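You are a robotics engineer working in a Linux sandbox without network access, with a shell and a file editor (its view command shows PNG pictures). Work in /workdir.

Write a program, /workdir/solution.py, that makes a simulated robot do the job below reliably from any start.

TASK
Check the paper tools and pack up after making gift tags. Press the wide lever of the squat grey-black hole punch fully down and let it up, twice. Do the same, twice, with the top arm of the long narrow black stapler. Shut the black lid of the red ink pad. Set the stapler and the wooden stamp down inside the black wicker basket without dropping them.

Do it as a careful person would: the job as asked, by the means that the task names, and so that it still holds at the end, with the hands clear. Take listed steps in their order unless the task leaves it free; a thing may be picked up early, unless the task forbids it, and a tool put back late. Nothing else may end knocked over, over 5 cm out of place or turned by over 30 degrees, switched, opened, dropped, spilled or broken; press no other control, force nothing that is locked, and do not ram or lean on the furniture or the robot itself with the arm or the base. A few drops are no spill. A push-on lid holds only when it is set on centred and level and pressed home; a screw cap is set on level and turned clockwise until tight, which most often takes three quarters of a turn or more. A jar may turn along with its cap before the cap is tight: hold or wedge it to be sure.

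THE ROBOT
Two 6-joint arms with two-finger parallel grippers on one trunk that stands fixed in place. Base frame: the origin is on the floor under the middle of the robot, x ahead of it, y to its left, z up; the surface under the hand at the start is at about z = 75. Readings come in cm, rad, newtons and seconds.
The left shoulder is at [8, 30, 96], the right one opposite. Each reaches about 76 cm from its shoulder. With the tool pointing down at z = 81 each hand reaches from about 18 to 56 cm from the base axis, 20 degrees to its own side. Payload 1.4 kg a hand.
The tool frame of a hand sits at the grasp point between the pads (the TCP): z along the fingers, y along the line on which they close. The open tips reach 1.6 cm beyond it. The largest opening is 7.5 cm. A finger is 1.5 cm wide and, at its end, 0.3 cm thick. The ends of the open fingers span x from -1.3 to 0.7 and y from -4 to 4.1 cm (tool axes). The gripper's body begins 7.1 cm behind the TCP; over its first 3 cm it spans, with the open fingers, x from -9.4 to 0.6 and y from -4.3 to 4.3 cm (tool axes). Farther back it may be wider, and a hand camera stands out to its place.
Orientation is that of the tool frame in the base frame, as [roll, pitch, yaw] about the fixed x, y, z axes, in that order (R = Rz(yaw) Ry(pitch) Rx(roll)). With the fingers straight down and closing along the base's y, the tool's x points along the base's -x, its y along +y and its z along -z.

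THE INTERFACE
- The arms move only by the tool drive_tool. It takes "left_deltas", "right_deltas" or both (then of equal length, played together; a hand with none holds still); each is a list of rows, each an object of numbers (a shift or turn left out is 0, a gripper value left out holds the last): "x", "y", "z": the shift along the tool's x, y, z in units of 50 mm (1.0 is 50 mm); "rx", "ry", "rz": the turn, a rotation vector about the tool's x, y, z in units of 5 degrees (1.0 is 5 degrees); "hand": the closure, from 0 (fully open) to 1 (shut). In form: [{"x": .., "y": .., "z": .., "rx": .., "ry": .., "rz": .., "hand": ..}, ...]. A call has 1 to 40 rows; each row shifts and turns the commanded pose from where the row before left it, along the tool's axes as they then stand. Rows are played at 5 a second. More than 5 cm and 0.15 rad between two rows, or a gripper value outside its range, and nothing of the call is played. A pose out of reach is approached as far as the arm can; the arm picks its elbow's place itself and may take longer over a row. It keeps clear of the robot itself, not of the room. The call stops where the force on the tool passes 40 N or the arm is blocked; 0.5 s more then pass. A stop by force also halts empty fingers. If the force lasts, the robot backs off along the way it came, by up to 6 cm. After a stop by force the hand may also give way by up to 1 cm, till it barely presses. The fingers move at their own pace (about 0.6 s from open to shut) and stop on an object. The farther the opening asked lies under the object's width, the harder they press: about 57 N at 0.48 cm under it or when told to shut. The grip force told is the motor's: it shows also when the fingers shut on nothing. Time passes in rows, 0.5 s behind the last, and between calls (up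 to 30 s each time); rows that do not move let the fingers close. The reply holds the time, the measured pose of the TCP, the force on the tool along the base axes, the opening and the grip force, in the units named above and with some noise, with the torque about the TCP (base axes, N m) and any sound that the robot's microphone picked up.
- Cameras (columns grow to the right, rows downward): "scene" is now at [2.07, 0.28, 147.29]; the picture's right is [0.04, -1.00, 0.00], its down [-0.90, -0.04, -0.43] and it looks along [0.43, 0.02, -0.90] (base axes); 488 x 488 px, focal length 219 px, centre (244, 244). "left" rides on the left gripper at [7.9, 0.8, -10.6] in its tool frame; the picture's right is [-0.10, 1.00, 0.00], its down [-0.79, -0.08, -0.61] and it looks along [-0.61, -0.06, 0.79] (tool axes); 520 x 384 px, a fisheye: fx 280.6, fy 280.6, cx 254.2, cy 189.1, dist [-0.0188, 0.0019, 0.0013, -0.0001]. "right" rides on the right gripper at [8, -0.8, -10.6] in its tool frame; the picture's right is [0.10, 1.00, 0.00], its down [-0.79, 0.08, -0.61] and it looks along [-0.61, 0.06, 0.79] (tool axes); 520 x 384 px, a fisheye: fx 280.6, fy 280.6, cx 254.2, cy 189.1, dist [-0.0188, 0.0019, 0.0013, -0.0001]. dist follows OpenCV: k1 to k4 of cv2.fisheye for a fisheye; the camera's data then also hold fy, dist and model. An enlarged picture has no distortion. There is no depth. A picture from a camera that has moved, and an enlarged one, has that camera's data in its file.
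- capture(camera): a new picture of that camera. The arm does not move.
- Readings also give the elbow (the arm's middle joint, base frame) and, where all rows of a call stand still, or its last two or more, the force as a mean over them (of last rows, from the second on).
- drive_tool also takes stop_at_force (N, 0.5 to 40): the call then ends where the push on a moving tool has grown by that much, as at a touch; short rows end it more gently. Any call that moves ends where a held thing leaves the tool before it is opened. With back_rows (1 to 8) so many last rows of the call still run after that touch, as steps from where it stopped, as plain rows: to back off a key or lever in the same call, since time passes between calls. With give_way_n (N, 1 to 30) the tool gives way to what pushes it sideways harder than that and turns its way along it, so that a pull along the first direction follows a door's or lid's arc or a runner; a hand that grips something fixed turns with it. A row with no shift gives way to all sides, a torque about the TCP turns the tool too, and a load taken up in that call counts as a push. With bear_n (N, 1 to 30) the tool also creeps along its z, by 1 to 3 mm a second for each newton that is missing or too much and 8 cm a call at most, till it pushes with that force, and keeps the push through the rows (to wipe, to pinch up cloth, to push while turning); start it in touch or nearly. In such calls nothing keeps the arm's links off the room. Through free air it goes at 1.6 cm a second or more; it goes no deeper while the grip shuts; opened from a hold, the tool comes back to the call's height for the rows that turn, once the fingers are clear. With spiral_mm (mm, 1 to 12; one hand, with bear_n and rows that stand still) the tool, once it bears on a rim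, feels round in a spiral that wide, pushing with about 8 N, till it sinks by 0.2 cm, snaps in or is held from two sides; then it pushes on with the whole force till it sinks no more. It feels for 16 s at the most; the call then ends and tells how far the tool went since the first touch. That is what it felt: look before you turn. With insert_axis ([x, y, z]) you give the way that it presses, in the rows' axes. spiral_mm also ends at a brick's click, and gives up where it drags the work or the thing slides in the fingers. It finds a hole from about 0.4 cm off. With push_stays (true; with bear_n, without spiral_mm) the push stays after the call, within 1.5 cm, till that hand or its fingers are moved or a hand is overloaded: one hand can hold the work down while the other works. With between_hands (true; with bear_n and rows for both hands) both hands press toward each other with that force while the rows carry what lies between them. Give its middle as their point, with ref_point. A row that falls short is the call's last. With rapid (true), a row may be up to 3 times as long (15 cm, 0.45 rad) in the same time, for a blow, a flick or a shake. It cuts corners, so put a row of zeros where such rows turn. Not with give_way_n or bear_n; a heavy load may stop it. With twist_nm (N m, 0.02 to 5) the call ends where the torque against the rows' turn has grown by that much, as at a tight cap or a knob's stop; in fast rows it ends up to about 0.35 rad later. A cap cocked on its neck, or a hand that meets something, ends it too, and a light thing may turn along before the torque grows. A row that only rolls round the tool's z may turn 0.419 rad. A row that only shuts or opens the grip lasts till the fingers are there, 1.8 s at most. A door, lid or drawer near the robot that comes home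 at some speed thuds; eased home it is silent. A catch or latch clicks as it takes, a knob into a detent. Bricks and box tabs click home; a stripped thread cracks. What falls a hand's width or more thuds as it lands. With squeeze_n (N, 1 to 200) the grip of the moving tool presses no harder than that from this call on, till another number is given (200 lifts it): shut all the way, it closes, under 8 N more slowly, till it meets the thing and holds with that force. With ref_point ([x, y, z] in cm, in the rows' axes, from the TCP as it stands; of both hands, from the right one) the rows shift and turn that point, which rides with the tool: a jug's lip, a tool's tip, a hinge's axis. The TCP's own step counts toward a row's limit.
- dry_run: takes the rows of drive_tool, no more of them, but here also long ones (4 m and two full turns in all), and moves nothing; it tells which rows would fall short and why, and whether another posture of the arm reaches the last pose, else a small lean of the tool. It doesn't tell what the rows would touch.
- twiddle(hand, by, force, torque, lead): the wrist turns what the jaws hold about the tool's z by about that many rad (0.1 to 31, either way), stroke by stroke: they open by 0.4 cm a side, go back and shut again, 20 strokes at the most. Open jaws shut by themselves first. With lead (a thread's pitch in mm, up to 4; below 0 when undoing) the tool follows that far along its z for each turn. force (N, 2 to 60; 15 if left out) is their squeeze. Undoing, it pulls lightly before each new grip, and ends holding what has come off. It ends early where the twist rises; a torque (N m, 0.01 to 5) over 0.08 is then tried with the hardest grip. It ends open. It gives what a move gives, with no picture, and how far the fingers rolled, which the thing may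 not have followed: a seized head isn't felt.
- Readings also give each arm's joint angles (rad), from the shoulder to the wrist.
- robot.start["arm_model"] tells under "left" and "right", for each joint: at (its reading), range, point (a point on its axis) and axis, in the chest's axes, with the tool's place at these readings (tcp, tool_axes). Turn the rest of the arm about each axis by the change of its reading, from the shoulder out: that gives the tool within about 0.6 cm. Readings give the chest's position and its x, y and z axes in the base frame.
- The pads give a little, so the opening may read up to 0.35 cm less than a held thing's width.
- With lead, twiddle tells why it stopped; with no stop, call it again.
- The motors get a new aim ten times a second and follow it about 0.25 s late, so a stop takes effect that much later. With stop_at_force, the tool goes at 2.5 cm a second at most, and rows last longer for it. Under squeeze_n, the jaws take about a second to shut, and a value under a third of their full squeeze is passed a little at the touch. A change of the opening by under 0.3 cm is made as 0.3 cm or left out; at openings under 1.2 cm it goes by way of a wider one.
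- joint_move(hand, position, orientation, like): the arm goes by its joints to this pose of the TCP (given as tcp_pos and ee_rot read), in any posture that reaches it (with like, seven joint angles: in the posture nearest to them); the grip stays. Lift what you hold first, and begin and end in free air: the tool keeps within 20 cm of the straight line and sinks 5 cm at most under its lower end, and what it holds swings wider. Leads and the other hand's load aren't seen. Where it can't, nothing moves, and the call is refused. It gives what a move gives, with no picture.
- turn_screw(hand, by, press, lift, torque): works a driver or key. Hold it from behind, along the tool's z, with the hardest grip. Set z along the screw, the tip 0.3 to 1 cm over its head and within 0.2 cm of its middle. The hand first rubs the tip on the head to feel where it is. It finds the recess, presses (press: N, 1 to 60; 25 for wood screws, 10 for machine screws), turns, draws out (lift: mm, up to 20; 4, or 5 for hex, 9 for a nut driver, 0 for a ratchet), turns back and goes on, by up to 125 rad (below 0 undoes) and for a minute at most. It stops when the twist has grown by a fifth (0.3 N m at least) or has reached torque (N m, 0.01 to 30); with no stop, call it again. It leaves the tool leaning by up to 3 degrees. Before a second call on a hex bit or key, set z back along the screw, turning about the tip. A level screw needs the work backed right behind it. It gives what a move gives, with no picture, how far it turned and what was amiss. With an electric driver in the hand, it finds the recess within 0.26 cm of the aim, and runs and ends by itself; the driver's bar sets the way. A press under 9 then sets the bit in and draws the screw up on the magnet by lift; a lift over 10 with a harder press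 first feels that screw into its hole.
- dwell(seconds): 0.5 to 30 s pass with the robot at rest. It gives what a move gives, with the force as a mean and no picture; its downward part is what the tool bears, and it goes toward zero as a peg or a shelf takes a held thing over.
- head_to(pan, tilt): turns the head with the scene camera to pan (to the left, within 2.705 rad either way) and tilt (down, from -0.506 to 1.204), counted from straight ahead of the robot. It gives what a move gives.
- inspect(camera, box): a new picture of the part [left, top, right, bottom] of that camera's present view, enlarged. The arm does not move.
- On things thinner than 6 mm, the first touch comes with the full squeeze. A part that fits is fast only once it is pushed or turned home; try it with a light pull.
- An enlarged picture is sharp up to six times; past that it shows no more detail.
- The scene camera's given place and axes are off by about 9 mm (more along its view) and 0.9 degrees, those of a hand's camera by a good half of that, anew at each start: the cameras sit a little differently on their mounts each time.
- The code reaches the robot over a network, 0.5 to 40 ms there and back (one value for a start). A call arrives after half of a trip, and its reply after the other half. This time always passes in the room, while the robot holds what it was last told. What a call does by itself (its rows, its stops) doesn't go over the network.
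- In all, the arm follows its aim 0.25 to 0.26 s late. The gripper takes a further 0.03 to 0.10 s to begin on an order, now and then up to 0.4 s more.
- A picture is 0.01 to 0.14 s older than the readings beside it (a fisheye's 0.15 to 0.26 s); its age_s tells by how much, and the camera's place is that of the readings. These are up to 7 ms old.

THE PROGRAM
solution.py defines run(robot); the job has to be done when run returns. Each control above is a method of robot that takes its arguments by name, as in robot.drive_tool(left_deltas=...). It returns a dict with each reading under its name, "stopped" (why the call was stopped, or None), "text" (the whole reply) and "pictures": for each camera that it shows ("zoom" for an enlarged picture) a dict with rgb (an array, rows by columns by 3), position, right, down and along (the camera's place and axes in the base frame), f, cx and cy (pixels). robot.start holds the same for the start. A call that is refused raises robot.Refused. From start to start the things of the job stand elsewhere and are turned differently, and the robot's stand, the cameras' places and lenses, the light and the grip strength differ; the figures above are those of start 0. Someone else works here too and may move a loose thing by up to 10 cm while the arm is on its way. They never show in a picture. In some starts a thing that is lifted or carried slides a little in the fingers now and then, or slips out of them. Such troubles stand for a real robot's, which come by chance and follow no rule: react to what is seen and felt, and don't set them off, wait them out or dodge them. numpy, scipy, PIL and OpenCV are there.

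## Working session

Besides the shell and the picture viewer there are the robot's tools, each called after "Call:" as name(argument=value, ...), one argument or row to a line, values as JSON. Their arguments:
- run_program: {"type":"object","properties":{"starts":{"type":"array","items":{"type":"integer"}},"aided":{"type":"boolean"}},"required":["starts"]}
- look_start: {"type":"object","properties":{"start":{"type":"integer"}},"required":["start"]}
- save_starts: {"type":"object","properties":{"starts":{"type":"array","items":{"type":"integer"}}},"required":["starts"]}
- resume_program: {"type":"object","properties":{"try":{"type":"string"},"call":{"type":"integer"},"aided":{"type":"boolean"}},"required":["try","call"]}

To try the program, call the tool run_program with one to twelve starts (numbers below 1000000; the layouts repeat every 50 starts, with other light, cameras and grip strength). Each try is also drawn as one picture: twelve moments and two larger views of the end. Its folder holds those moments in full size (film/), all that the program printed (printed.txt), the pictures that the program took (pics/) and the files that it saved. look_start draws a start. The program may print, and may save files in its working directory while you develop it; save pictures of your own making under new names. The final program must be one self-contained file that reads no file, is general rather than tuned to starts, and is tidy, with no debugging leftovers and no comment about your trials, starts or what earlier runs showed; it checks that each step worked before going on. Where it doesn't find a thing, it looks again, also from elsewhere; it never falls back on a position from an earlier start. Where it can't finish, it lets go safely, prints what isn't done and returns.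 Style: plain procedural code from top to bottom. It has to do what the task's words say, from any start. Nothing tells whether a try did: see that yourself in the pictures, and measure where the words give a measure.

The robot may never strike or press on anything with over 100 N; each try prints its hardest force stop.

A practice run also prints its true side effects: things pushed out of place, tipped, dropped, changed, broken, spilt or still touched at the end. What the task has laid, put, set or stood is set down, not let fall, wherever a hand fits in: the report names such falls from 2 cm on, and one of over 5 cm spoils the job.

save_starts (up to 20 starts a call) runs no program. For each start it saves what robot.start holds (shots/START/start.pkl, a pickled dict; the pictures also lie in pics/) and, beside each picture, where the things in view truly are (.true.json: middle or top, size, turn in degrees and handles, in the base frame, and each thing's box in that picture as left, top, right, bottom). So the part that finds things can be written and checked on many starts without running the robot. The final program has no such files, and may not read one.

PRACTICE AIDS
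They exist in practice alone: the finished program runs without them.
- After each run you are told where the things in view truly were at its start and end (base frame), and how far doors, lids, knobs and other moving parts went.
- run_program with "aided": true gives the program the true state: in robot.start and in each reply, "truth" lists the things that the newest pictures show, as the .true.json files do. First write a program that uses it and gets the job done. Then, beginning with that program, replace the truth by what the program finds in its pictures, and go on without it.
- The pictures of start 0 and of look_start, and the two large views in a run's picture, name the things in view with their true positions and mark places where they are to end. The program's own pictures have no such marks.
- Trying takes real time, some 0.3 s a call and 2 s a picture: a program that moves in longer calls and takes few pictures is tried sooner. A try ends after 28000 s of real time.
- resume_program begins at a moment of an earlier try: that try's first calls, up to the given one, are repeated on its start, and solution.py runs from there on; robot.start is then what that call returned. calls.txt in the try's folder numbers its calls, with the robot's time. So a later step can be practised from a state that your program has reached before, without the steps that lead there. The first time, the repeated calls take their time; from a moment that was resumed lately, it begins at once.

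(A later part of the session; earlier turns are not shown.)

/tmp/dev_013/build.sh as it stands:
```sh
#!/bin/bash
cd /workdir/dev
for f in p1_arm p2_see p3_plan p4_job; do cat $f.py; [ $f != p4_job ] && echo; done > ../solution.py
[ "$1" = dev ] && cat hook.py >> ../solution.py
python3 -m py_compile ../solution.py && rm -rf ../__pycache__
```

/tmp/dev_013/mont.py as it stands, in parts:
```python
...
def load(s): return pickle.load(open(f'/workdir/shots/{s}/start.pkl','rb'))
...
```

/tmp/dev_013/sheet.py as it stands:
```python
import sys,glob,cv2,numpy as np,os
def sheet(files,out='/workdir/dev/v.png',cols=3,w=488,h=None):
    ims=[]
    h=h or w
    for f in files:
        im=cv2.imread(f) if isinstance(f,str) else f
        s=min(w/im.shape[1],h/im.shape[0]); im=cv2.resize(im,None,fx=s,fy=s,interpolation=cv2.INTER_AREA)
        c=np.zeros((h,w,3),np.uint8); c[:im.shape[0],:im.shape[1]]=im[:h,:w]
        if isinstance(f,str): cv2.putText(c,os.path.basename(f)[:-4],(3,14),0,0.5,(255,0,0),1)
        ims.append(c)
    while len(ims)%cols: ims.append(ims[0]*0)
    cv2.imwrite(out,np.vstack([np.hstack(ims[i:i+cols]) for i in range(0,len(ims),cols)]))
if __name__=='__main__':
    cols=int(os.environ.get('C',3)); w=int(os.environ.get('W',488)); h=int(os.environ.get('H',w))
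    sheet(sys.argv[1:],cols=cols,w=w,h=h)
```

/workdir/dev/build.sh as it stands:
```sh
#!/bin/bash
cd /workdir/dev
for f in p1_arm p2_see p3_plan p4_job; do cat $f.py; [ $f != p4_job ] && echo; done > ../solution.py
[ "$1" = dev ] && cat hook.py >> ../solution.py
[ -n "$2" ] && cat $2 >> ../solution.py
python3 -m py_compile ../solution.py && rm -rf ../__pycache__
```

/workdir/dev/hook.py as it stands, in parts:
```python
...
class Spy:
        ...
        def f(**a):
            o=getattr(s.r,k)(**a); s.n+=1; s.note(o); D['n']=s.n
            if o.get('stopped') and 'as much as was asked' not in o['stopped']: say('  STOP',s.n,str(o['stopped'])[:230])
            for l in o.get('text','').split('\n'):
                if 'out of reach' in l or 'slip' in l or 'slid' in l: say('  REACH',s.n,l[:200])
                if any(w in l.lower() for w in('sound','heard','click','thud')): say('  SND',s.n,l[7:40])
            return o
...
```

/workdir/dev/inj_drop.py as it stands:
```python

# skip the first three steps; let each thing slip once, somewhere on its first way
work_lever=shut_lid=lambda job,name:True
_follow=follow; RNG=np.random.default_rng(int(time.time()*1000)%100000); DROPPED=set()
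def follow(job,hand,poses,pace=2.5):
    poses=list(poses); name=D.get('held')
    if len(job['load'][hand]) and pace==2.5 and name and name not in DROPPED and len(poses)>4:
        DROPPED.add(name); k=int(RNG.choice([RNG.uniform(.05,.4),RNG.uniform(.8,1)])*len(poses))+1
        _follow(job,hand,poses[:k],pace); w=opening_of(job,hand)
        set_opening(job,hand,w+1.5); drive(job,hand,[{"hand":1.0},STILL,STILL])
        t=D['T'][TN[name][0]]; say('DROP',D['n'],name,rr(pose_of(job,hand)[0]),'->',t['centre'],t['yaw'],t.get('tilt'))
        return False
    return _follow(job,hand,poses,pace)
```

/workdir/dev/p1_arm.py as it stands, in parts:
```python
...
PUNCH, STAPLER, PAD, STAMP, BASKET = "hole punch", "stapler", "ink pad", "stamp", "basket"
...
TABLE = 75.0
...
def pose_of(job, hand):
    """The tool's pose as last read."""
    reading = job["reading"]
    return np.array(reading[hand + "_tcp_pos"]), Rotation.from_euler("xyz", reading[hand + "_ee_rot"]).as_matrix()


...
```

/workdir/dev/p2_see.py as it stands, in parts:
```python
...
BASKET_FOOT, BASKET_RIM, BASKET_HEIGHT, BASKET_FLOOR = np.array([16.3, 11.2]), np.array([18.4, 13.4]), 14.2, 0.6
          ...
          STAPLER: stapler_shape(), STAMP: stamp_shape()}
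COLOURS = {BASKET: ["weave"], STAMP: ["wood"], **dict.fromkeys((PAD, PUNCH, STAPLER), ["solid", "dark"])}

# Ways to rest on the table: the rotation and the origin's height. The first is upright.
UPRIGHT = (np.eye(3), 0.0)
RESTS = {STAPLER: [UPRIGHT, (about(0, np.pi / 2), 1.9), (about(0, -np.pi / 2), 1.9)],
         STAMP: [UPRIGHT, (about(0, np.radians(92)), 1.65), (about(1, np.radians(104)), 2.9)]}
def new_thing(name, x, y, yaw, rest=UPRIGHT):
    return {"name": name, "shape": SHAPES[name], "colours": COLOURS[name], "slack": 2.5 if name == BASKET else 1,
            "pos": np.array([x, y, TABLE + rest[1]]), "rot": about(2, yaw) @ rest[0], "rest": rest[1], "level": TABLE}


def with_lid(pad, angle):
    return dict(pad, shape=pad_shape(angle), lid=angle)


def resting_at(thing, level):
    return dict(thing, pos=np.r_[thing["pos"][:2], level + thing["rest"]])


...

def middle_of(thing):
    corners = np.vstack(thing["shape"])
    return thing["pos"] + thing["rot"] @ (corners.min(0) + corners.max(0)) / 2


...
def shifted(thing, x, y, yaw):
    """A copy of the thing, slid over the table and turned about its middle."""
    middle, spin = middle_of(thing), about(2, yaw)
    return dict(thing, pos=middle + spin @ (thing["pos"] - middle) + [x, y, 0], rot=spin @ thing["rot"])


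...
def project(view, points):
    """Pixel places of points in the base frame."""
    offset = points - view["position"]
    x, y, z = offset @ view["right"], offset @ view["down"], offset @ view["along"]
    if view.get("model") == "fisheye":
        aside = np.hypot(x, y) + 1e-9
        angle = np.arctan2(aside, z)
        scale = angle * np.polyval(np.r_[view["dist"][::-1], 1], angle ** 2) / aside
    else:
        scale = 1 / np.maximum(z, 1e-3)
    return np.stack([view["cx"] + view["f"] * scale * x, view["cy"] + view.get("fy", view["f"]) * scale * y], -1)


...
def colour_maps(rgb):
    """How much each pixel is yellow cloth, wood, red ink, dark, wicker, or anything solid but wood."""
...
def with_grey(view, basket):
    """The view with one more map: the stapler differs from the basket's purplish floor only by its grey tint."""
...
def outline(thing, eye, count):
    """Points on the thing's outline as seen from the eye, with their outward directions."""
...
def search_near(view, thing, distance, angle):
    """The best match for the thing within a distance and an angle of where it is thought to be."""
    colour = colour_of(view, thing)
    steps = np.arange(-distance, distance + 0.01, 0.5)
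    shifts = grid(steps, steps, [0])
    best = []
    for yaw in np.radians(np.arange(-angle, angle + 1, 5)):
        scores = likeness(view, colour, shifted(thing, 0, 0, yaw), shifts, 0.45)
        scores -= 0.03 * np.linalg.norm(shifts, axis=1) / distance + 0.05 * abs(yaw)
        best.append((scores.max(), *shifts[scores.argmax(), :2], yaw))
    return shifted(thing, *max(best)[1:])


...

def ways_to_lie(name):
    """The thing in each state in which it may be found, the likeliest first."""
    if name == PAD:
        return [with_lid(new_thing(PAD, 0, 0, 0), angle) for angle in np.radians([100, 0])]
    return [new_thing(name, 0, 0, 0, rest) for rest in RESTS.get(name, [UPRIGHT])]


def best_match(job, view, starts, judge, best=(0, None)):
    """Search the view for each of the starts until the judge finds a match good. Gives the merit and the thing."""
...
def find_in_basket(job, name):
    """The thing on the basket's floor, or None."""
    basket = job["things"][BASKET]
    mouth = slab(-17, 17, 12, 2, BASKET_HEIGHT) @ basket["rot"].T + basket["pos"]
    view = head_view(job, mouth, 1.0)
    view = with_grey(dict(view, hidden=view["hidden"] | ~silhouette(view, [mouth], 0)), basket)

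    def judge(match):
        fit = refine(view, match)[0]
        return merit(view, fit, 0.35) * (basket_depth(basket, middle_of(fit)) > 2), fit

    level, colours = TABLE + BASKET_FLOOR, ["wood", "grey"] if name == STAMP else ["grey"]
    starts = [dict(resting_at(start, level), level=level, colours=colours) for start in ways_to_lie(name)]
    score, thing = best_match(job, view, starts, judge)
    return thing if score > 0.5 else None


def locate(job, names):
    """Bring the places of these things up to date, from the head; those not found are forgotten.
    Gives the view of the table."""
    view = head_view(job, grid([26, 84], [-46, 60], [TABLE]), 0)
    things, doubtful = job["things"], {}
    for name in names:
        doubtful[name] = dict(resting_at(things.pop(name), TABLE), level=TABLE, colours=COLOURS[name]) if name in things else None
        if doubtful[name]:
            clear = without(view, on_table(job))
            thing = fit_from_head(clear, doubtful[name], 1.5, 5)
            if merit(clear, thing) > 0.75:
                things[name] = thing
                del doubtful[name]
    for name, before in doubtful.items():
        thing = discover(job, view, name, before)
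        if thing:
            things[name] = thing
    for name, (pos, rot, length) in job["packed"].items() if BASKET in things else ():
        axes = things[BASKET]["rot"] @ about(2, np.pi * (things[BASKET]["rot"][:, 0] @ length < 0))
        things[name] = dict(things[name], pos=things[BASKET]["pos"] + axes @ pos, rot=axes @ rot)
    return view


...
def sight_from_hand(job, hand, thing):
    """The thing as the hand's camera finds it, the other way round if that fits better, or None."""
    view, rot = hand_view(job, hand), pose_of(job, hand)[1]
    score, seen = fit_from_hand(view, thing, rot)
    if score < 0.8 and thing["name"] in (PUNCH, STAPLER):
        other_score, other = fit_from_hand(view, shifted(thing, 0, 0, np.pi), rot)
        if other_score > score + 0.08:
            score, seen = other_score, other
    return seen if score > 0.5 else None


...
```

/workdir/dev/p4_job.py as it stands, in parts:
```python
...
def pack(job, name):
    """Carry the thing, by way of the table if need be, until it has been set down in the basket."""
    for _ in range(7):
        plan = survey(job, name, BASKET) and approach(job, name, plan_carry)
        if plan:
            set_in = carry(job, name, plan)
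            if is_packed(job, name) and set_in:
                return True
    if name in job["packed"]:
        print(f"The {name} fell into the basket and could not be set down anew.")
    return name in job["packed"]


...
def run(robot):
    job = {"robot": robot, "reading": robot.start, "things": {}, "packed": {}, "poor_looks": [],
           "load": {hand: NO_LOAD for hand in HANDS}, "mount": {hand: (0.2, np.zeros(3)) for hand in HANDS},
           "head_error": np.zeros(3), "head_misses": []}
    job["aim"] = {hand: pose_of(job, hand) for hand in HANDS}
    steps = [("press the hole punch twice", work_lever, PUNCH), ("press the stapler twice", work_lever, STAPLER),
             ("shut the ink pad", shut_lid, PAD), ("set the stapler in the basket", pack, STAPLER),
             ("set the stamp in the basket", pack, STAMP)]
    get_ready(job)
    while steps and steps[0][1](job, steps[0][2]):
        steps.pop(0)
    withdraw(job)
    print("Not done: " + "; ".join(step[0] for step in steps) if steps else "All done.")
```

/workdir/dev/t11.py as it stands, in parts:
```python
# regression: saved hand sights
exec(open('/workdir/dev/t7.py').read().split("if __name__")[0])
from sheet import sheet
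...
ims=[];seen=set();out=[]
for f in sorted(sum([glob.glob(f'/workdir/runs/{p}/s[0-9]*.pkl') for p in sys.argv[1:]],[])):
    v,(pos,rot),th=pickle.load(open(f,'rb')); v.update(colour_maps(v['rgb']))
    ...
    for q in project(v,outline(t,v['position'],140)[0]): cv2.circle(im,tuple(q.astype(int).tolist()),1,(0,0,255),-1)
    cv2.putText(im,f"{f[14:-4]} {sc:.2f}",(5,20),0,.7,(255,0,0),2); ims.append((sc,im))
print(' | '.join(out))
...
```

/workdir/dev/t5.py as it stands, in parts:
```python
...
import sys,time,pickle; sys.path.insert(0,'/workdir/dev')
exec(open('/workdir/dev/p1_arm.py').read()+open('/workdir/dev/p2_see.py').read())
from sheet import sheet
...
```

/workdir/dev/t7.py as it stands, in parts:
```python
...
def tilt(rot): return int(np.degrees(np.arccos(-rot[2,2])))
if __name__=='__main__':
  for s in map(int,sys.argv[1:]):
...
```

```bash
cd /workdir; cp -r dev /tmp/dev_bak5; python3 - <<'E'
import re
p='dev/p2_see.py'; s=open(p).read()
def rep(a,b):
    global s
    assert s.count(a)==1,(s.count(a),a); s=s.replace(a,b)
rep('''COLOURS = {BASKET: ["weave"], STAMP: ["wood"], **dict.fromkeys((PAD, PUNCH, STAPLER), ["solid", "dark"])}
''','''COLOURS = {BASKET: ["weave"], STAMP: ["wood"], **dict.fromkeys((PAD, PUNCH, STAPLER), ["solid", "dark"])}
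COLOURS_IN_BASKET = {STAMP: ["wood", "grey"], STAPLER: ["grey"]}
''')
rep('''def middle_of(thing):''','''def expected_on(thing, level):
    """The thing as it is looked for on the table or on the basket's floor."""
    colours = COLOURS if level == TABLE else COLOURS_IN_BASKET
    return dict(resting_at(thing, level), level=level, colours=colours[thing["name"]])


def middle_of(thing):''')
rep('''def ways_to_lie(name):
    """The thing in each state in which it may be found, the likeliest first."""
    if name == PAD:
        return [with_lid(new_thing(PAD, 0, 0, 0), angle) for angle in np.radians([100, 0])]
    return [new_thing(name, 0, 0, 0, rest) for rest in RESTS.get(name, [UPRIGHT])]
''','''def ways_to_lie(name, level=TABLE):
    """The thing in each state in which it may be found, the likeliest first."""
    if name == PAD:
        return [with_lid(new_thing(PAD, 0, 0, 0), angle) for angle in np.radians([100, 0])]
    return [expected_on(new_thing(name, 0, 0, 0, rest), level) for rest in RESTS.get(name, [UPRIGHT])]
''')
rep('''    level, colours = TABLE + BASKET_FLOOR, ["wood", "grey"] if name == STAMP else ["grey"]
    starts = [dict(resting_at(start, level), level=level, colours=colours) for start in ways_to_lie(name)]
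    score, thing = best_match(job, view, starts, judge)
''','''    score, thing = best_match(job, view, ways_to_lie(name, TABLE + BASKET_FLOOR), judge)
''')
rep('''dict(resting_at(things.pop(name), TABLE), level=TABLE, colours=COLOURS[name]) if name in things else None''','''expected_on(things.pop(name), TABLE) if name in things else None''')
rep('''distance + 0.05 * abs(yaw)''','''distance + 0.05 * min(abs(yaw), 0.3)''')
rep('''    """The thing as the hand's camera finds it, the other way round if that fits better, or None."""
    view, rot = hand_view(job, hand), pose_of(job, hand)[1]
    score, seen = fit_from_hand(view, thing, rot)
    if score < 0.8 and thing["name"] in (PUNCH, STAPLER):
        other_score, other = fit_from_hand(view, shifted(thing, 0, 0, np.pi), rot)
        if other_score > score + 0.08:
            score, seen = other_score, other
    return seen if score > 0.5 else None
''','''    """The thing as the hand's camera finds it, facing or lying another way if that fits better, or None."""
    view, rot, name = hand_view(job, hand), pose_of(job, hand)[1], thing["name"]
    score, seen = fit_from_hand(view, thing, rot)
    others = [shifted(thing, 0, 0, np.pi)] if score < 0.8 and name in (PUNCH, STAPLER) else []
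    for way in ways_to_lie(name, thing["level"]) if score < 0.7 and name in RESTS else ():
        others.append(search_near(view, shifted(way, *(middle_of(thing) - middle_of(way))[:2], 0), 5.0, 180))
    fits = [(score + 0.08, seen)] + [fit_from_hand(view, other, rot) for other in others]
    score, seen = max(fits, key=lambda fit: fit[0])
    return seen if score > 0.58 else None
''')
open(p,'w').write(s)
E
cat dev/t7.py | head -20
cat > dev/t18.py <<'E'
exec(open('/workdir/dev/t7.py').read().split("if __name__")[0])
from sheet import sheet
from multiprocessing import Pool
import time
_ff=fit_from_hand
def one(f):
    global hand_view,pose_of,fit_from_hand
    v,(pos,rot),th=pickle.load(open(f,'rb')); v.update(colour_maps(v['rgb']))
    th=dict(th,rest=th.get('rest',0.),level=th.get('level',TABLE)); th=expected_on(th,th['level'])
    if th['level']>TABLE:
        b=new_thing(BASKET,th['pos'][0],th['pos'][1],0); b['rot']=b['rot']*.4; v=with_grey(v,b)
    hand_view=lambda *a:v; pose_of=lambda *a:(pos,rot); L=[]
    def fit_from_hand(*a): L.append(_ff(*a)); return L[-1]
    t0=time.process_time(); t=sight_from_hand(None,'left',th)
    im=v['rgb'][...,::-1].copy()
    if t:
        for q in project(v,outline(t,v['position'],140)[0]): cv2.circle(im,tuple(q.astype(int).tolist()),1,(0,0,255),-1)
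    cv2.putText(im,f"{f[14:-4]}",(5,20),0,.7,(255,0,0),2)
    return len(L),f"{f[14:-4]} {th['name'][-5:]} {[round(float(l[0]),2) for l in L]} pick {[i for i,l in enumerate(L) if l[1] is t]} {time.process_time()-t0:.1f}s",im
with Pool(2) as p: R=p.map(one,sorted(sum([glob.glob(f'/workdir/runs/{p}/s[0-9]*.pkl') for p in sys.argv[1:]],[])))
print(len(R)); R=[r for r in R if r[0]>1 or 'pick []' in r[1]]
for r in R: print(r[1])
sheet([r[2] for r in R if r[0]>2][:12],cols=4,w=400,h=296)
E
export OMP_NUM_THREADS=1 OPENBLAS_NUM_THREADS=1; dev/build.sh dev; python3 dev/t18.py '02*' '017*'
```

```text
# offline planning test on the true layouts
import sys,time,pickle,json,glob; sys.path.insert(0,'/workdir/dev')
exec(''.join(open(f'/workdir/dev/{f}.py').read() for f in('p1_arm','p2_see','p3_plan')))
TN={PUNCH:('hole punch',-90),STAPLER:('stapler',0),PAD:('ink pad',90),STAMP:('boo stamp',0),BASKET:('boo basket',0)}
def layout(s):
    T={}
    for f in glob.glob(f'/workdir/shots/{s}/pics/*.true.json'): T.update({t['name']:t for t in json.load(open(f))['things']})
    S=pickle.load(open(f'/workdir/shots/{s}/start.pkl','rb'))
    job=dict(reading=S,head_picture=S['pictures']['scene'],head_error=np.zeros(3),packed={},poor_looks=[],load={h:NO_LOAD for h in HANDS})
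    map_table(job)
    job['things']={n:new_thing(n,*T[k]['centre'][:2],np.radians(T[k]['yaw']+o)) for n,(k,o) in TN.items()}
    job['things'][PAD]['lid']=np.radians(100)
    cells=grid(*map(np.arange,ROOM_SIZE))+ROOM_ORIGIN; filled=np.zeros(len(cells),bool)
    for k,t in T.items():
        if 'size' in t and k not in [v[0] for v in TN.values()] and t['centre'][2]>75 and max(t['size'])<60:
            sz=np.array(t['size'])/2*[.85,.85,1]
            filled|=(np.abs((cells-t['centre'])@about(2,np.radians(t['yaw'])))<sz).all(1)
    filled=filled.reshape(ROOM_SIZE); filled[-1,-1,0]=True
    job['clutter']=distance_transform_edt(~filled).astype(np.float32)-.5
    return job,T
178
017_start11/s022 punch [0.78, 0.52] pick [0] 0.8s
017_start15/s055 apler [0.77, 0.76] pick [0] 0.6s
020_start29/s022 punch [0.79, 0.54] pick [0] 0.7s
020_start4/s181 stamp [0.64, 0.65, 0.66, 0.48] pick [0] 2.5s
021_start1/s056 apler [0.68, 0.41, 0.56, 0.61, 0.65] pick [0] 4.0s
021_start22/s088 stamp [0.65, 0.65, 0.55, 0.45] pick [0] 2.5s
021_start22/s092 stamp [0.6, 0.61, 0.55, 0.48] pick [0] 2.5s
022_start28/s047 apler [0.4, 0.39, 0.19, 0.29, 0.03] pick [] 2.8s
022_start28/s100 stamp [0.57, 0.57, 0.96, 0.82] pick [2] 3.4s
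022_start28/s104 stamp [0.5, 0.5, 0.96, 0.83] pick [2] 3.3s
022_start28/s123 stamp [0.43, 0.48, 0.91, 0.86] pick [2] 3.3s
022_start28/s129 stamp [0.6, 0.49, 0.91, 0.87] pick [2] 3.4s
022_start28/s133 stamp [0.51, 0.51, 0.85, 0.87] pick [3] 3.1s
022_start28/s152 stamp [0.52, 0.54, 0.95, 0.87] pick [2] 3.3s
022_start28/s156 stamp [0.44, 0.39, 0.89, 0.94] pick [3] 3.3s
022_start28/s174 stamp [0.55, 0.56, 0.95, 0.83] pick [2] 3.3s
022_start28/s178 stamp [0.37, 0.38, 0.89, 0.91] pick [3] 3.3s
022_start28/s184 stamp [0.52, 0.49, 0.96, 0.82] pick [2] 3.1s
022_start28/s188 stamp [0.55, 0.55, 0.96, 0.83] pick [2] 3.1s
022_start3/s023 apler [0.72, 0.67] pick [0] 0.6s
022_start3/s053 apler [0.19, 0.24, 0.2, 0.31, 0.24] pick [] 3.1s
022_start3/s057 apler [0.15, 0.19, 0.2, 0.21, 0.26] pick [] 2.9s
022_start8/s097 apler [0.55, 0.27, 0.54, 0.55, 0.41] pick [0] 4.1s
022_start9/s047 apler [0.74, 0.69] pick [0] 0.5s
022_start9/s076 stamp [0.69, 0.69, 0.44, 0.34] pick [0] 2.5s
```

```bash
cd /workdir; python3 - <<'E'
p='dev/p4_job.py'; s=open(p).read()
def rep(a,b):
    global s
    assert s.count(a)==1,(s.count(a),a); s=s.replace(a,b)
rep('''    if name in job["packed"]:
        print(f"The {name} fell into the basket and could not be set down anew.")
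    return name in job["packed"]
''','''    if name in job["packed"]:
        job["fell_in"].append(name)
    return name in job["packed"]
''')
rep('''"packed": {}, "poor_looks": [],''','''"packed": {}, "fell_in": [], "poor_looks": [],''')
rep('''    print("Not done: " + "; ".join(step[0] for step in steps) if steps else "All done.")''',
'''    undone = [f"set the {name} down gently (it fell into the basket)" for name in job["fell_in"]]
    undone += [step[0] for step in steps]
    print("Not done: " + "; ".join(undone) if undone else "All done.")''')
open(p,'w').write(s)
E
cat >> dev/inj_drop.py <<'E'

# the head misses the stamp until a hand has looked for it
BLIND={'on':RNG.random()<.5}
_disc=discover
def discover(job,view,name,*a,**k):
    return None if name==STAMP and BLIND['on'] else _disc(job,view,name,*a,**k)
_sfa=search_from_above
def search_from_above(job,hand,name):
    _sfa(job,hand,name)
    if name in job['things']: BLIND['on']=False
E
dev/build.sh dev inj_drop.py
```

```text
(no output)
```

Call:
run_program(
  starts=[28,1,21,22,5,10],
  aided=true,
)

```text
start 28: the program ran to its end; ended at 234 s after 113 calls; force stops 0; side effects: stamp was dropped, not set down; picture: runs/023_start28/film.png
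truly, at the start (base frame, cm): hole punch lever middle [43.0, -20.0, 80.8], turned to -0.0 degrees (shut 0.0, open 16.0); stapler arm middle [40.9, -3.3, 79.1], turned to -0.0 degrees (shut 0.0, open 9.0); ink pad lid middle [61.9, -24.0, 79.4], turned to 100.0 degrees (shut 0.0, open 180.0); stapler middle [40.8, -3.2, 76.6], turned -24.0 degrees; boo basket middle [55.0, 20.0, 84.6], turned 0.0 degrees; boo stamp middle [57.7, 2.2, 78.6], turned -152.0 degrees; hole punch middle [42.0, -20.0, 76.9], turned 90.0 degrees; ink pad middle [57.0, -24.0, 75.7], turned -90.0 degrees; wooden gift tag middle [45.0, 60.0, 75.2], turned -90.0 degrees; pouch of peanut butter cups middle [70.5, -42.5, 84.7], turned -112.0 degrees; wooden gift tag middle [65.0, 60.0, 75.2], turned -90.0 degrees; tumbler lid middle [68.5, -61.5, 92.0], turned -80.0 degrees; halloween tumbler middle [68.5, -61.5, 83.6], turned -80.0 degrees
truly, at the end (base frame, cm): hole punch lever middle [43.0, -20.0, 80.8], turned to -0.0 degrees (shut 0.0, open 16.0); stapler arm middle [60.1, 20.8, 79.7], turned to -0.0 degrees (shut 0.0, open 9.0); ink pad lid middle [61.9, -24.0, 79.4], turned to 100.0 degrees (shut 0.0, open 180.0); stapler middle [59.9, 20.8, 77.2], turned 8.0 degrees; boo basket middle [55.2, 20.0, 84.6], turned 0.0 degrees; boo stamp middle [45.4, -10.7, 76.5], turned -97.0 degrees; wooden gift tag middle [45.0, 60.0, 75.2], turned -90.0 degrees; hole punch middle [42.0, -20.0, 76.9], turned 90.0 degrees; tumbler lid middle [68.5, -61.5, 92.0], turned -80.0 degrees; ink pad middle [57.0, -24.0, 75.7], turned -90.0 degrees; halloween tumbler middle [68.5, -61.5, 83.6], turned -80.0 degrees
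truly, parts that move: hole punch lever turns from 0 (shut) to 16 (open) degrees: -0 at the start, -0 to -0 on the way, -0 at the end; stapler arm turns from 0 (shut) to 9 (open) degrees: -0 at the start, -0 to -0 on the way, -0 at the end; ink pad lid turns from 0 (shut) to 180 (open) degrees: 100 at the start, 100 to 100 on the way, 100 at the end; bath bomb box flap turns from 0 (shut) to 150 (open) degrees: 0 at the start, 0 to 0 on the way, 0 at the end
Not done: set the stamp in the basket

start 1: the program ran to its end; ended at 338 s after 153 calls; force stops 0; side effects: none; picture: runs/023_start1/film.png
truly, at the start (base frame, cm): hole punch lever middle [48.0, -10.0, 80.8], turned to -0.0 degrees (shut 0.0, open 16.0); stapler arm middle [57.8, 8.6, 79.1], turned to -0.0 degrees (shut 0.0, open 9.0); ink pad lid middle [66.9, -14.0, 79.4], turned to 100.0 degrees (shut 0.0, open 180.0); stapler middle [57.7, 8.6, 76.6], turned 20.0 degrees; boo basket middle [54.1, 39.1, 84.6], turned 69.0 degrees; boo stamp middle [70.1, -1.7, 78.6], turned 71.0 degrees; hole punch middle [47.0, -10.0, 76.9], turned 90.0 degrees; ink pad middle [62.0, -14.0, 75.7], turned -90.0 degrees; pouch of peanut butter cups middle [75.5, -32.5, 84.7], turned -112.0 degrees; tumbler lid middle [73.5, -51.5, 92.0], turned -80.0 degrees; halloween tumbler middle [73.5, -51.5, 83.6], turned -80.0 degrees; straw middle [65.8, -60.0, 75.4], turned -87.0 degrees
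truly, at the end (base frame, cm): hole punch lever middle [48.0, -10.0, 80.8], turned to -0.0 degrees (shut 0.0, open 16.0); stapler arm middle [52.5, 35.5, 79.7], turned to -0.0 degrees (shut 0.0, open 9.0); ink pad lid middle [66.9, -14.0, 79.4], turned to 100.0 degrees (shut 0.0, open 180.0); stapler middle [52.5, 35.6, 77.2], turned -103.0 degrees; boo basket middle [54.2, 39.0, 84.6], turned 69.0 degrees; boo stamp middle [53.4, 48.6, 79.2], turned 160.0 degrees; wooden gift tag middle [50.0, 70.0, 75.2], turned -90.0 degrees
truly, parts that move: hole punch lever turns from 0 (shut) to 16 (open) degrees: -0 at the start, -0 to -0 on the way, -0 at the end; stapler arm turns from 0 (shut) to 9 (open) degrees: -0 at the start, -0 to -0 on the way, -0 at the end; ink pad lid turns from 0 (shut) to 180 (open) degrees: 100 at the start, 100 to 100 on the way, 100 at the end; bath bomb box flap turns from 0 (shut) to 150 (open) degrees: 0 at the start, 0 to 0 on the way, 0 at the end
All done.

start 21: the program ran to its end; ended at 568 s after 268 calls; force stops 0; side effects: stamp on the floor; stamp was dropped, not set down; picture: runs/023_start21/film.png
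truly, at the start (base frame, cm): hole punch lever middle [38.0, -20.0, 80.8], turned to -0.0 degrees (shut 0.0, open 16.0); stapler arm middle [39.7, -6.5, 79.1], turned to -0.0 degrees (shut 0.0, open 9.0); ink pad lid middle [56.9, -24.0, 79.4], turned to 100.0 degrees (shut 0.0, open 180.0); stapler middle [39.6, -6.4, 76.6], turned -45.0 degrees; boo basket middle [50.0, 20.0, 84.6], turned 0.0 degrees; boo stamp middle [59.7, -10.9, 78.6], turned -50.0 degrees; hole punch middle [37.0, -20.0, 76.9], turned 90.0 degrees; ink pad middle [52.0, -24.0, 75.7], turned -90.0 degrees; pouch of peanut butter cups middle [65.5, -42.5, 84.7], turned -112.0 degrees; wooden gift tag middle [40.0, 60.0, 75.2], turned -90.0 degrees; wooden gift tag middle [60.0, 60.0, 75.2], turned -90.0 degrees; tumbler lid middle [63.5, -61.5, 92.0], turned -80.0 degrees; halloween tumbler middle [63.5, -61.5, 83.6], turned -80.0 degrees; bath bomb box flap middle [77.3, -17.2, 80.3], turned to 0.0 degrees (shut 0.0, open 150.0); black bath bomb box middle [74.8, -4.8, 80.4], turned -79.0 degrees; straw middle [55.8, -70.0, 75.4], turned -87.0 degrees
truly, at the end (base frame, cm): hole punch lever middle [38.0, -20.0, 80.8], turned to -0.0 degrees (shut 0.0, open 16.0); stapler arm middle [54.2, 15.6, 79.7], turned to -0.0 degrees (shut 0.0, open 9.0); ink pad lid middle [56.9, -24.0, 79.4], turned to 100.0 degrees (shut 0.0, open 180.0); stapler middle [54.0, 15.6, 77.2], turned -14.0 degrees; boo basket middle [50.2, 20.0, 84.6], turned 0.0 degrees; boo stamp middle [30.6, -6.0, 1.5], turned 108.0 degrees; wooden gift tag middle [40.0, 60.0, 75.2], turned -90.0 degrees; tumbler lid middle [63.5, -61.5, 92.0], turned -80.0 degrees; hole punch middle [37.0, -20.0, 76.9], turned 90.0 degrees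; halloween tumbler middle [63.5, -61.5, 83.6], turned -80.0 degrees; pouch of peanut butter cups middle [65.5, -42.5, 84.7], turned -112.0 degrees; wooden gift tag middle [60.0, 60.0, 75.2], turned -90.0 degrees; straw middle [55.8, -70.0, 75.4], turned -87.0 degrees; ink pad middle [52.0, -24.0, 75.7], turned -90.0 degrees
truly, parts that move: hole punch lever turns from 0 (shut) to 16 (open) degrees: -0 at the start, -0 to -0 on the way, -0 at the end; stapler arm turns from 0 (shut) to 9 (open) degrees: -0 at the start, -0 to -0 on the way, -0 at the end; ink pad lid turns from 0 (shut) to 180 (open) degrees: 100 at the start, 100 to 100 on the way, 100 at the end; bath bomb box flap turns from 0 (shut) to 150 (open) degrees: 0 at the start, 0 to 0 on the way, 0 at the end
Not done: set the stamp in the basket

start 22: the program ran to its end; ended at 294 s after 145 calls; force stops 0; side effects: stapler was dropped, not set down; picture: runs/023_start22/film.png
truly, at the start (base frame, cm): hole punch lever middle [43.0, -15.0, 80.8], turned to -0.0 degrees (shut 0.0, open 16.0); stapler arm middle [42.3, -3.1, 79.1], turned to -0.0 degrees (shut 0.0, open 9.0); ink pad lid middle [61.9, -19.0, 79.4], turned to 100.0 degrees (shut 0.0, open 180.0); stapler middle [42.2, -3.1, 76.6], turned -8.0 degrees; boo basket middle [44.2, 28.8, 84.6], turned -81.0 degrees; boo stamp middle [66.3, 1.8, 78.6], turned 69.0 degrees; hole punch middle [42.0, -15.0, 76.9], turned 90.0 degrees; ink pad middle [57.0, -19.0, 75.7], turned -90.0 degrees; pouch of peanut butter cups middle [70.5, -37.5, 84.7], turned -112.0 degrees; wooden gift tag middle [45.0, 65.0, 75.2], turned -90.0 degrees; tumbler lid middle [68.5, -56.5, 92.0], turned -80.0 degrees; halloween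 tumbler middle [68.5, -56.5, 83.6], turned -80.0 degrees; straw middle [60.8, -65.0, 75.4], turned -87.0 degrees
truly, at the end (base frame, cm): hole punch lever middle [43.0, -15.0, 80.8], turned to -0.0 degrees (shut 0.0, open 16.0); stapler arm middle [41.5, 32.0, 79.7], turned to -0.0 degrees (shut 0.0, open 9.0); ink pad lid middle [61.9, -19.0, 79.4], turned to 100.0 degrees (shut 0.0, open 180.0); stapler middle [41.5, 31.9, 77.2], turned 97.0 degrees; boo basket middle [44.3, 28.7, 84.6], turned -81.0 degrees; boo stamp middle [49.2, 20.3, 79.2], turned -13.0 degrees; wooden gift tag middle [45.0, 65.0, 75.2], turned -90.0 degrees; tumbler lid middle [68.5, -56.5, 92.0], turned -80.0 degrees; hole punch middle [42.0, -15.0, 76.9], turned 90.0 degrees; halloween tumbler middle [68.5, -56.5, 83.6], turned -80.0 degrees; straw middle [60.8, -65.0, 75.4], turned -87.0 degrees
truly, parts that move: hole punch lever turns from 0 (shut) to 16 (open) degrees: -0 at the start, -0 to -0 on the way, -0 at the end; stapler arm turns from 0 (shut) to 9 (open) degrees: -0 at the start, -0 to -0 on the way, -0 at the end; ink pad lid turns from 0 (shut) to 180 (open) degrees: 100 at the start, 100 to 100 on the way, 100 at the end; bath bomb box flap turns from 0 (shut) to 150 (open) degrees: 0 at the start, 0 to 0 on the way, 0 at the end
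All done.

start 5: the program ran to its end; ended at 204 s after 100 calls; force stops 0; side effects: none; picture: runs/023_start5/film.png
truly, at the start (base frame, cm): hole punch lever middle [43.0, -20.0, 80.8], turned to -0.0 degrees (shut 0.0, open 16.0); stapler arm middle [41.5, 0.9, 79.1], turned to -0.0 degrees (shut 0.0, open 9.0); ink pad lid middle [61.9, -24.0, 79.4], turned to 100.0 degrees (shut 0.0, open 180.0); stapler middle [41.6, 0.9, 76.6], turned -177.0 degrees; boo basket middle [45.1, 25.3, 84.6], turned -99.0 degrees; boo stamp middle [58.7, -8.8, 78.6], turned -147.0 degrees; hole punch middle [42.0, -20.0, 76.9], turned 90.0 degrees; ink pad middle [57.0, -24.0, 75.7], turned -90.0 degrees; wooden gift tag middle [45.0, 60.0, 75.2], turned -90.0 degrees; pouch of peanut butter cups middle [70.5, -42.5, 84.7], turned -112.0 degrees; wooden gift tag middle [65.0, 60.0, 75.2], turned -90.0 degrees; tumbler lid middle [68.5, -61.5, 92.0], turned -80.0 degrees; halloween tumbler middle [68.5, -61.5, 83.6], turned -80.0 degrees
truly, at the end (base frame, cm): hole punch lever middle [43.0, -20.0, 80.8], turned to -0.0 degrees (shut 0.0, open 16.0); stapler arm middle [41.8, 20.3, 79.7], turned to -0.0 degrees (shut 0.0, open 9.0); ink pad lid middle [61.9, -24.0, 79.4], turned to 100.0 degrees (shut 0.0, open 180.0); stapler middle [41.8, 20.2, 77.2], turned 81.0 degrees; boo basket middle [45.1, 25.4, 84.6], turned -99.0 degrees; boo stamp middle [68.8, -0.4, 76.5], turned 28.0 degrees; wooden gift tag middle [45.0, 60.0, 75.2], turned -90.0 degrees; hole punch middle [42.0, -20.0, 76.9], turned 90.0 degrees; tumbler lid middle [68.5, -61.5, 92.0], turned -80.0 degrees
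truly, parts that move: hole punch lever turns from 0 (shut) to 16 (open) degrees: -0 at the start, -0 to -0 on the way, -0 at the end; stapler arm turns from 0 (shut) to 9 (open) degrees: -0 at the start, -0 to 0.9 on the way, -0 at the end; ink pad lid turns from 0 (shut) to 180 (open) degrees: 100 at the start, 100 to 100 on the way, 100 at the end; bath bomb box flap turns from 0 (shut) to 150 (open) degrees: 0 at the start, 0 to 0 on the way, 0 at the end
Not done: set the stamp in the basket

start 10: the program ran to its end; ended at 563 s after 247 calls; force stops 0; side effects: none; picture: runs/023_start10/film.png
truly, at the start (base frame, cm): hole punch lever middle [38.0, -20.0, 80.8], turned to -0.0 degrees (shut 0.0, open 16.0); stapler arm middle [45.0, 3.9, 79.1], turned to -0.0 degrees (shut 0.0, open 9.0); ink pad lid middle [56.9, -24.0, 79.4], turned to 100.0 degrees (shut 0.0, open 180.0); stapler middle [45.1, 3.9, 76.6], turned 160.0 degrees; boo basket middle [47.0, 32.5, 84.6], turned 89.0 degrees; boo stamp middle [58.9, -5.6, 78.6], turned 93.0 degrees; hole punch middle [37.0, -20.0, 76.9], turned 90.0 degrees; ink pad middle [52.0, -24.0, 75.7], turned -90.0 degrees; pouch of peanut butter cups middle [65.5, -42.5, 84.7], turned -112.0 degrees; wooden gift tag middle [40.0, 60.0, 75.2], turned -90.0 degrees; wooden gift tag middle [60.0, 60.0, 75.2], turned -90.0 degrees; tumbler lid middle [63.5, -61.5, 92.0], turned -80.0 degrees; halloween tumbler middle [63.5, -61.5, 83.6], turned -80.0 degrees; black bath bomb box middle [74.8, -4.8, 80.4], turned -79.0 degrees; straw middle [55.8, -70.0, 75.4], turned -87.0 degrees
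truly, at the end (base frame, cm): hole punch lever middle [38.0, -20.0, 80.8], turned to -0.0 degrees (shut 0.0, open 16.0); stapler arm middle [46.7, 34.8, 79.7], turned to -0.0 degrees (shut 0.0, open 9.0); ink pad lid middle [56.9, -24.0, 79.4], turned to 100.0 degrees (shut 0.0, open 180.0); stapler middle [46.8, 35.0, 77.2], turned -121.0 degrees; boo basket middle [47.0, 32.5, 84.6], turned 89.0 degrees; boo stamp middle [44.7, 21.7, 77.7], turned -91.0 degrees; wooden gift tag middle [40.0, 60.0, 75.2], turned -90.0 degrees; tumbler lid middle [63.5, -61.5, 92.0], turned -80.0 degrees; hole punch middle [37.0, -20.0, 76.9], turned 90.0 degrees; halloween tumbler middle [63.5, -61.5, 83.6], turned -80.0 degrees; pouch of peanut butter cups middle [65.5, -42.5, 84.7], turned -112.0 degrees; wooden gift tag middle [60.0, 60.0, 75.2], turned -90.0 degrees; straw middle [55.8, -70.0, 75.4], turned -87.0 degrees; ink pad middle [52.0, -24.0, 75.7], turned -90.0 degrees
truly, parts that move: hole punch lever turns from 0 (shut) to 16 (open) degrees: -0 at the start, -0 to -0 on the way, -0 at the end; stapler arm turns from 0 (shut) to 9 (open) degrees: -0 at the start, -0 to 0.1 on the way, -0 at the end; ink pad lid turns from 0 (shut) to 180 (open) degrees: 100 at the start, 100 to 100 on the way, 100 at the end; bath bomb box flap turns from 0 (shut) to 150 (open) degrees: 0 at the start, 0 to 0 on the way, 0 at the end
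All done.
```

```bash
cd /workdir; for s in 28 5 22; do echo "== $s"; grep -v insp runs/023_start$s/log.txt | cut -c1-150 | tail -32; done
```

```text
== 28
112 check 55 True apler[-0.2,-1.1]-0 [-0.1,0.4,0.3]
120 pick 61 stapler True w 3.5 [38.8,-1.5,78.2] 4
127 locate 63 asket[0.1,-1.1]-0
136   MOVED boo basket [55,20,84.6] 0.0 -> [55.2,20,84.6] 0.0 tilt 0 call 69
137   NUDGE 69 left [0.2,0,0] [60,20.9,79.6] [60.3,20.8,79.4] 48
139    lower True [0.8,-0.1,0.7] [-0.8/6.7/-2N/2.6,-0.4/4.9/-1N/0.8,0.1/4.6/2N/0.6,0.8/4.4/4N/0.6,1.5/4.4/6N/0.6,0.5/4.4/3N/0.6]
139 down 71 True True F [-0,-0,3] w 3.5 apler[-0.8,0.1]-0 [75.6,78.8] 0 -0.0
155 locate 76 asket[0.2,-1.1]-0
155 inbasket 77 apler[0.1,-1.1]-0
155 locate 78 asket[0.2,-1.1]-0 k pad[-0.2,-0.9]1 punch[-0.1,-0.7]-0 stamp[0.2,-1]-8
186 sight 83 left stamp[-0.4,-0.7]-2 z 0.8 0.94 mount 0.4
186 plan 83 stamp (left,(7.2),27,True)
198 check 90 True stamp[-0.4,-0.7]-2 [-0,0,-0.1]
204 pick 94 stamp True w 2.6 [57.6,2.2,82.9] 0
208   SND 96 thud
210 DROP 97 stamp [57.8,2.3,100.8] -> [45.4,-10.7,76.5] -97.0 92
210 down 97 False True F [2,-2,-1] w 0.0 None [74.8,78.3] 92 -0.0
226 locate 103 asket[-0.1,-0.9]-0
226 inbasket 104 None
226 locate 108 asket[-0.1,-0.9]-0 k pad[-0.5,-0.8]1 punch[-0.4,-0.6]-0 stamp[2.8,-1.2]-1LYING
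226 plan 108 stamp None
226 locate 109 asket[-0.1,-0.9]-0 k pad[-0.5,-0.8]1 punch[-0.4,-0.6]-0 stamp[3,-1.3]-3LYING
226 plan 109 stamp None
226 locate 110 asket[-0.1,-0.9]-0 k pad[-0.5,-0.8]1 punch[-0.4,-0.6]-0 stamp[3,-1.2]-3LYING
226 plan 110 stamp None
226 locate 111 asket[-0.1,-0.9]-0 k pad[-0.5,-0.8]1 punch[-0.4,-0.6]-0 stamp[3,-1.2]-3LYING
226 plan 111 stamp None
226 locate 112 asket[-0.1,-0.9]-0 k pad[-0.5,-0.8]1 punch[-0.4,-0.6]-0 stamp[3,-1.2]-2LYING
226 plan 112 stamp None
226 locate 113 asket[-0.1,-0.9]-0 k pad[-0.5,-0.8]1 punch[-0.4,-0.6]-0 stamp[3,-1.2]-2LYING
226 plan 113 stamp None
226 end calls 113 wall 265
== 5
87 sight 46 left apler[-0.5,-0.7]-177 z 0.9 0.82 mount 0.43
87 plan 46 stapler (left,(0.0),0,True)
93 check 51 True apler[-0.5,-0.7]-177 [0.2,0.3,0.1]
101 pick 56 stapler True w 3.43 [44.4,28.8,79.5] 2
104 locate 58 asket[-0.8,-0.7]1
124    lower True [0.1,0,0.4] [-0.2/4.4/-1N/0.6,0.5/4.2/3N/0.6,1.2/4.1/6N/0.6,0.4/4.1/5N/0.6]
124 down 64 True True F [-2,1,5] w 3.43 apler[-0.1,0.8]-178 [75.6,79] 4 0.8
136 locate 68 asket[-0.9,-0.7]1
136 inbasket 69 apler[-0.8,-0.8]-0
136 locate 70 asket[-0.9,-0.7]1 k pad[-0.4,-0.7]0 punch[-0.6,-0.7]0 stamp[-0.5,-0.8]-7
163 sight 75 left stamp[0.1,0.5]1 z -0.1 0.92 mount 0.45
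163 plan 75 stamp (left,(5.1),38,True)
170 check 80 True stamp[0.1,0.5]1 [-0.1,-0.3,0.1]
173   MOVED boo stamp [58.7,-8.8,78.6] -147.0 -> [59.3,-9.3,78.8] -154.0 tilt 11 call 82
176 pick 83 stamp True w 2.62 [58.5,-8.7,80] 8
182 DROP 86 stamp [58.2,-8.7,89.6] -> [68.8,-0.4,76.5] 28.0 92
182 down 86 False True F [-1,-0,0] w 0.0 None [74.8,78.3] 92 -0.0
197 locate 92 asket[-0.9,-0.7]1
197 inbasket 93 None
197 locate 95 asket[-0.9,-0.7]1 k pad[-0.5,-0.7]0 punch[-0.6,-0.7]0 stamp[1,-3.8]1LYING
197 plan 95 stamp None
197 locate 96 asket[-0.9,-0.7]1 k pad[-0.5,-0.7]0 punch[-0.6,-0.7]0 stamp[1.4,-3.7]4LYING
197 plan 96 stamp None
197 locate 97 asket[-0.9,-0.7]1 k pad[-0.5,-0.7]0 punch[-0.6,-0.7]0 stamp[1.4,-3.7]4LYING
197 plan 97 stamp None
197 locate 98 asket[-0.9,-0.7]1 k pad[-0.5,-0.7]0 punch[-0.6,-0.7]0 stamp[1.4,-3.7]4LYING
197 plan 98 stamp None
197 locate 99 asket[-0.9,-0.7]1 k pad[-0.5,-0.7]0 punch[-0.6,-0.7]0 stamp[1.4,-3.7]4LYING
197 plan 99 stamp None
197 locate 100 asket[-0.9,-0.7]1 k pad[-0.5,-0.7]0 punch[-0.6,-0.7]0 stamp[1.4,-3.7]4LYING
197 plan 100 stamp None
197 end calls 100 wall 236
== 22
84 inbasket 47 apler[-0.2,-0.7]1
84 locate 49 asket[-0.4,-0.9]0 k pad[0.4,-0.7]0 punch[0.2,-0.7]0 stamp[0.4,-0.4]-2
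94 sight 53 left apler[0.1,-0.4]-0 z 0.9 0.77 mount 0.57
94 plan 53 stapler (left,(0.0),0,True)
99 check 58 True apler[0.1,-0.4]-0 [-0.1,0.1,0.1]
106 pick 62 stapler True w 3.42 [42,30.7,79.6] 2
108 locate 65 asket[-0.2,-0.7]-0
118    lower True [0.1,-0.1,0.4] [0.0/4.7/-0N/1.0,0.4/4.3/3N/0.6,1.1/4.2/7N/0.6,1.8/4.2/12N/0.6,0.7/4.3/4N/0.6]
118 down 71 True True F [1,0,4] w 3.42 apler[-0,-0.3]-1 [75.6,78.8] 0 -0.0
128 locate 76 asket[-0.3,-0.7]0
128 inbasket 77 apler[-0.1,-0.7]-0
128 locate 79 asket[-0.2,-0.7]0 k pad[0.5,-0.5]0 punch[0.4,-0.6]0 stamp[0.6,-0.3]-3
153 sight 84 right stamp[-0.3,0.6]-2 z 2.1 0.66 mount 0.39
169 sight 88 right stamp[-0.8,0.3]-3 z 2.5 0.6 mount 0.39
169 plan 88 stamp (right,(11.3),54,False)
188 check 95 True stamp[-0.7,0.4]-3 [-0.1,0.1,-0.1]
194 pick 99 stamp True w 2.77 [65.8,1.7,80.1] 2
201 DROP 102 stamp [38,-2.6,85.6] -> [39.9,-2.6,78.6] 91.0 0
201 down 102 False False F [-1,-2,1] w 0.0 None [75,82.2] 0 -0.0
214 locate 108 asket[-0.3,-0.7]0
214 inbasket 109 None
214 locate 112 asket[-0.2,-0.7]0 k pad[0.5,-0.5]0 punch[0.4,-0.6]0 stamp[0.1,-0.7]1
244 sight 117 left stamp[-0.2,-0.8]1 z 0.8 0.89 mount 0.57
244 plan 117 stamp (left,(2.6),25,True)
253 check 124 True stamp[-0.2,-0.8]1 [-0.1,-0.1,0]
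261 pick 130 stamp True w 2.7 [39.7,-2.2,81.2] 2
272 locate 133 asket[-0.4,-0.7]0
282    lower True [0.1,-0.1,0.8] [0.4/8.5/2N/2.8,0.4/6.4/1N/0.7,1.0/6.2/5N/0.6,1.8/6.2/8N/0.6,0.6/6.2/3N/0.6]
282 down 139 True True F [-1,-1,3] w 2.7 stamp[-0.2,0.4]1 [75.6,83.1] 3 -0.0
294 locate 144 asket[-0.4,-0.7]0
294 inbasket 145 stamp[-0,-0.7]0
294 end calls 145 wall 343
```

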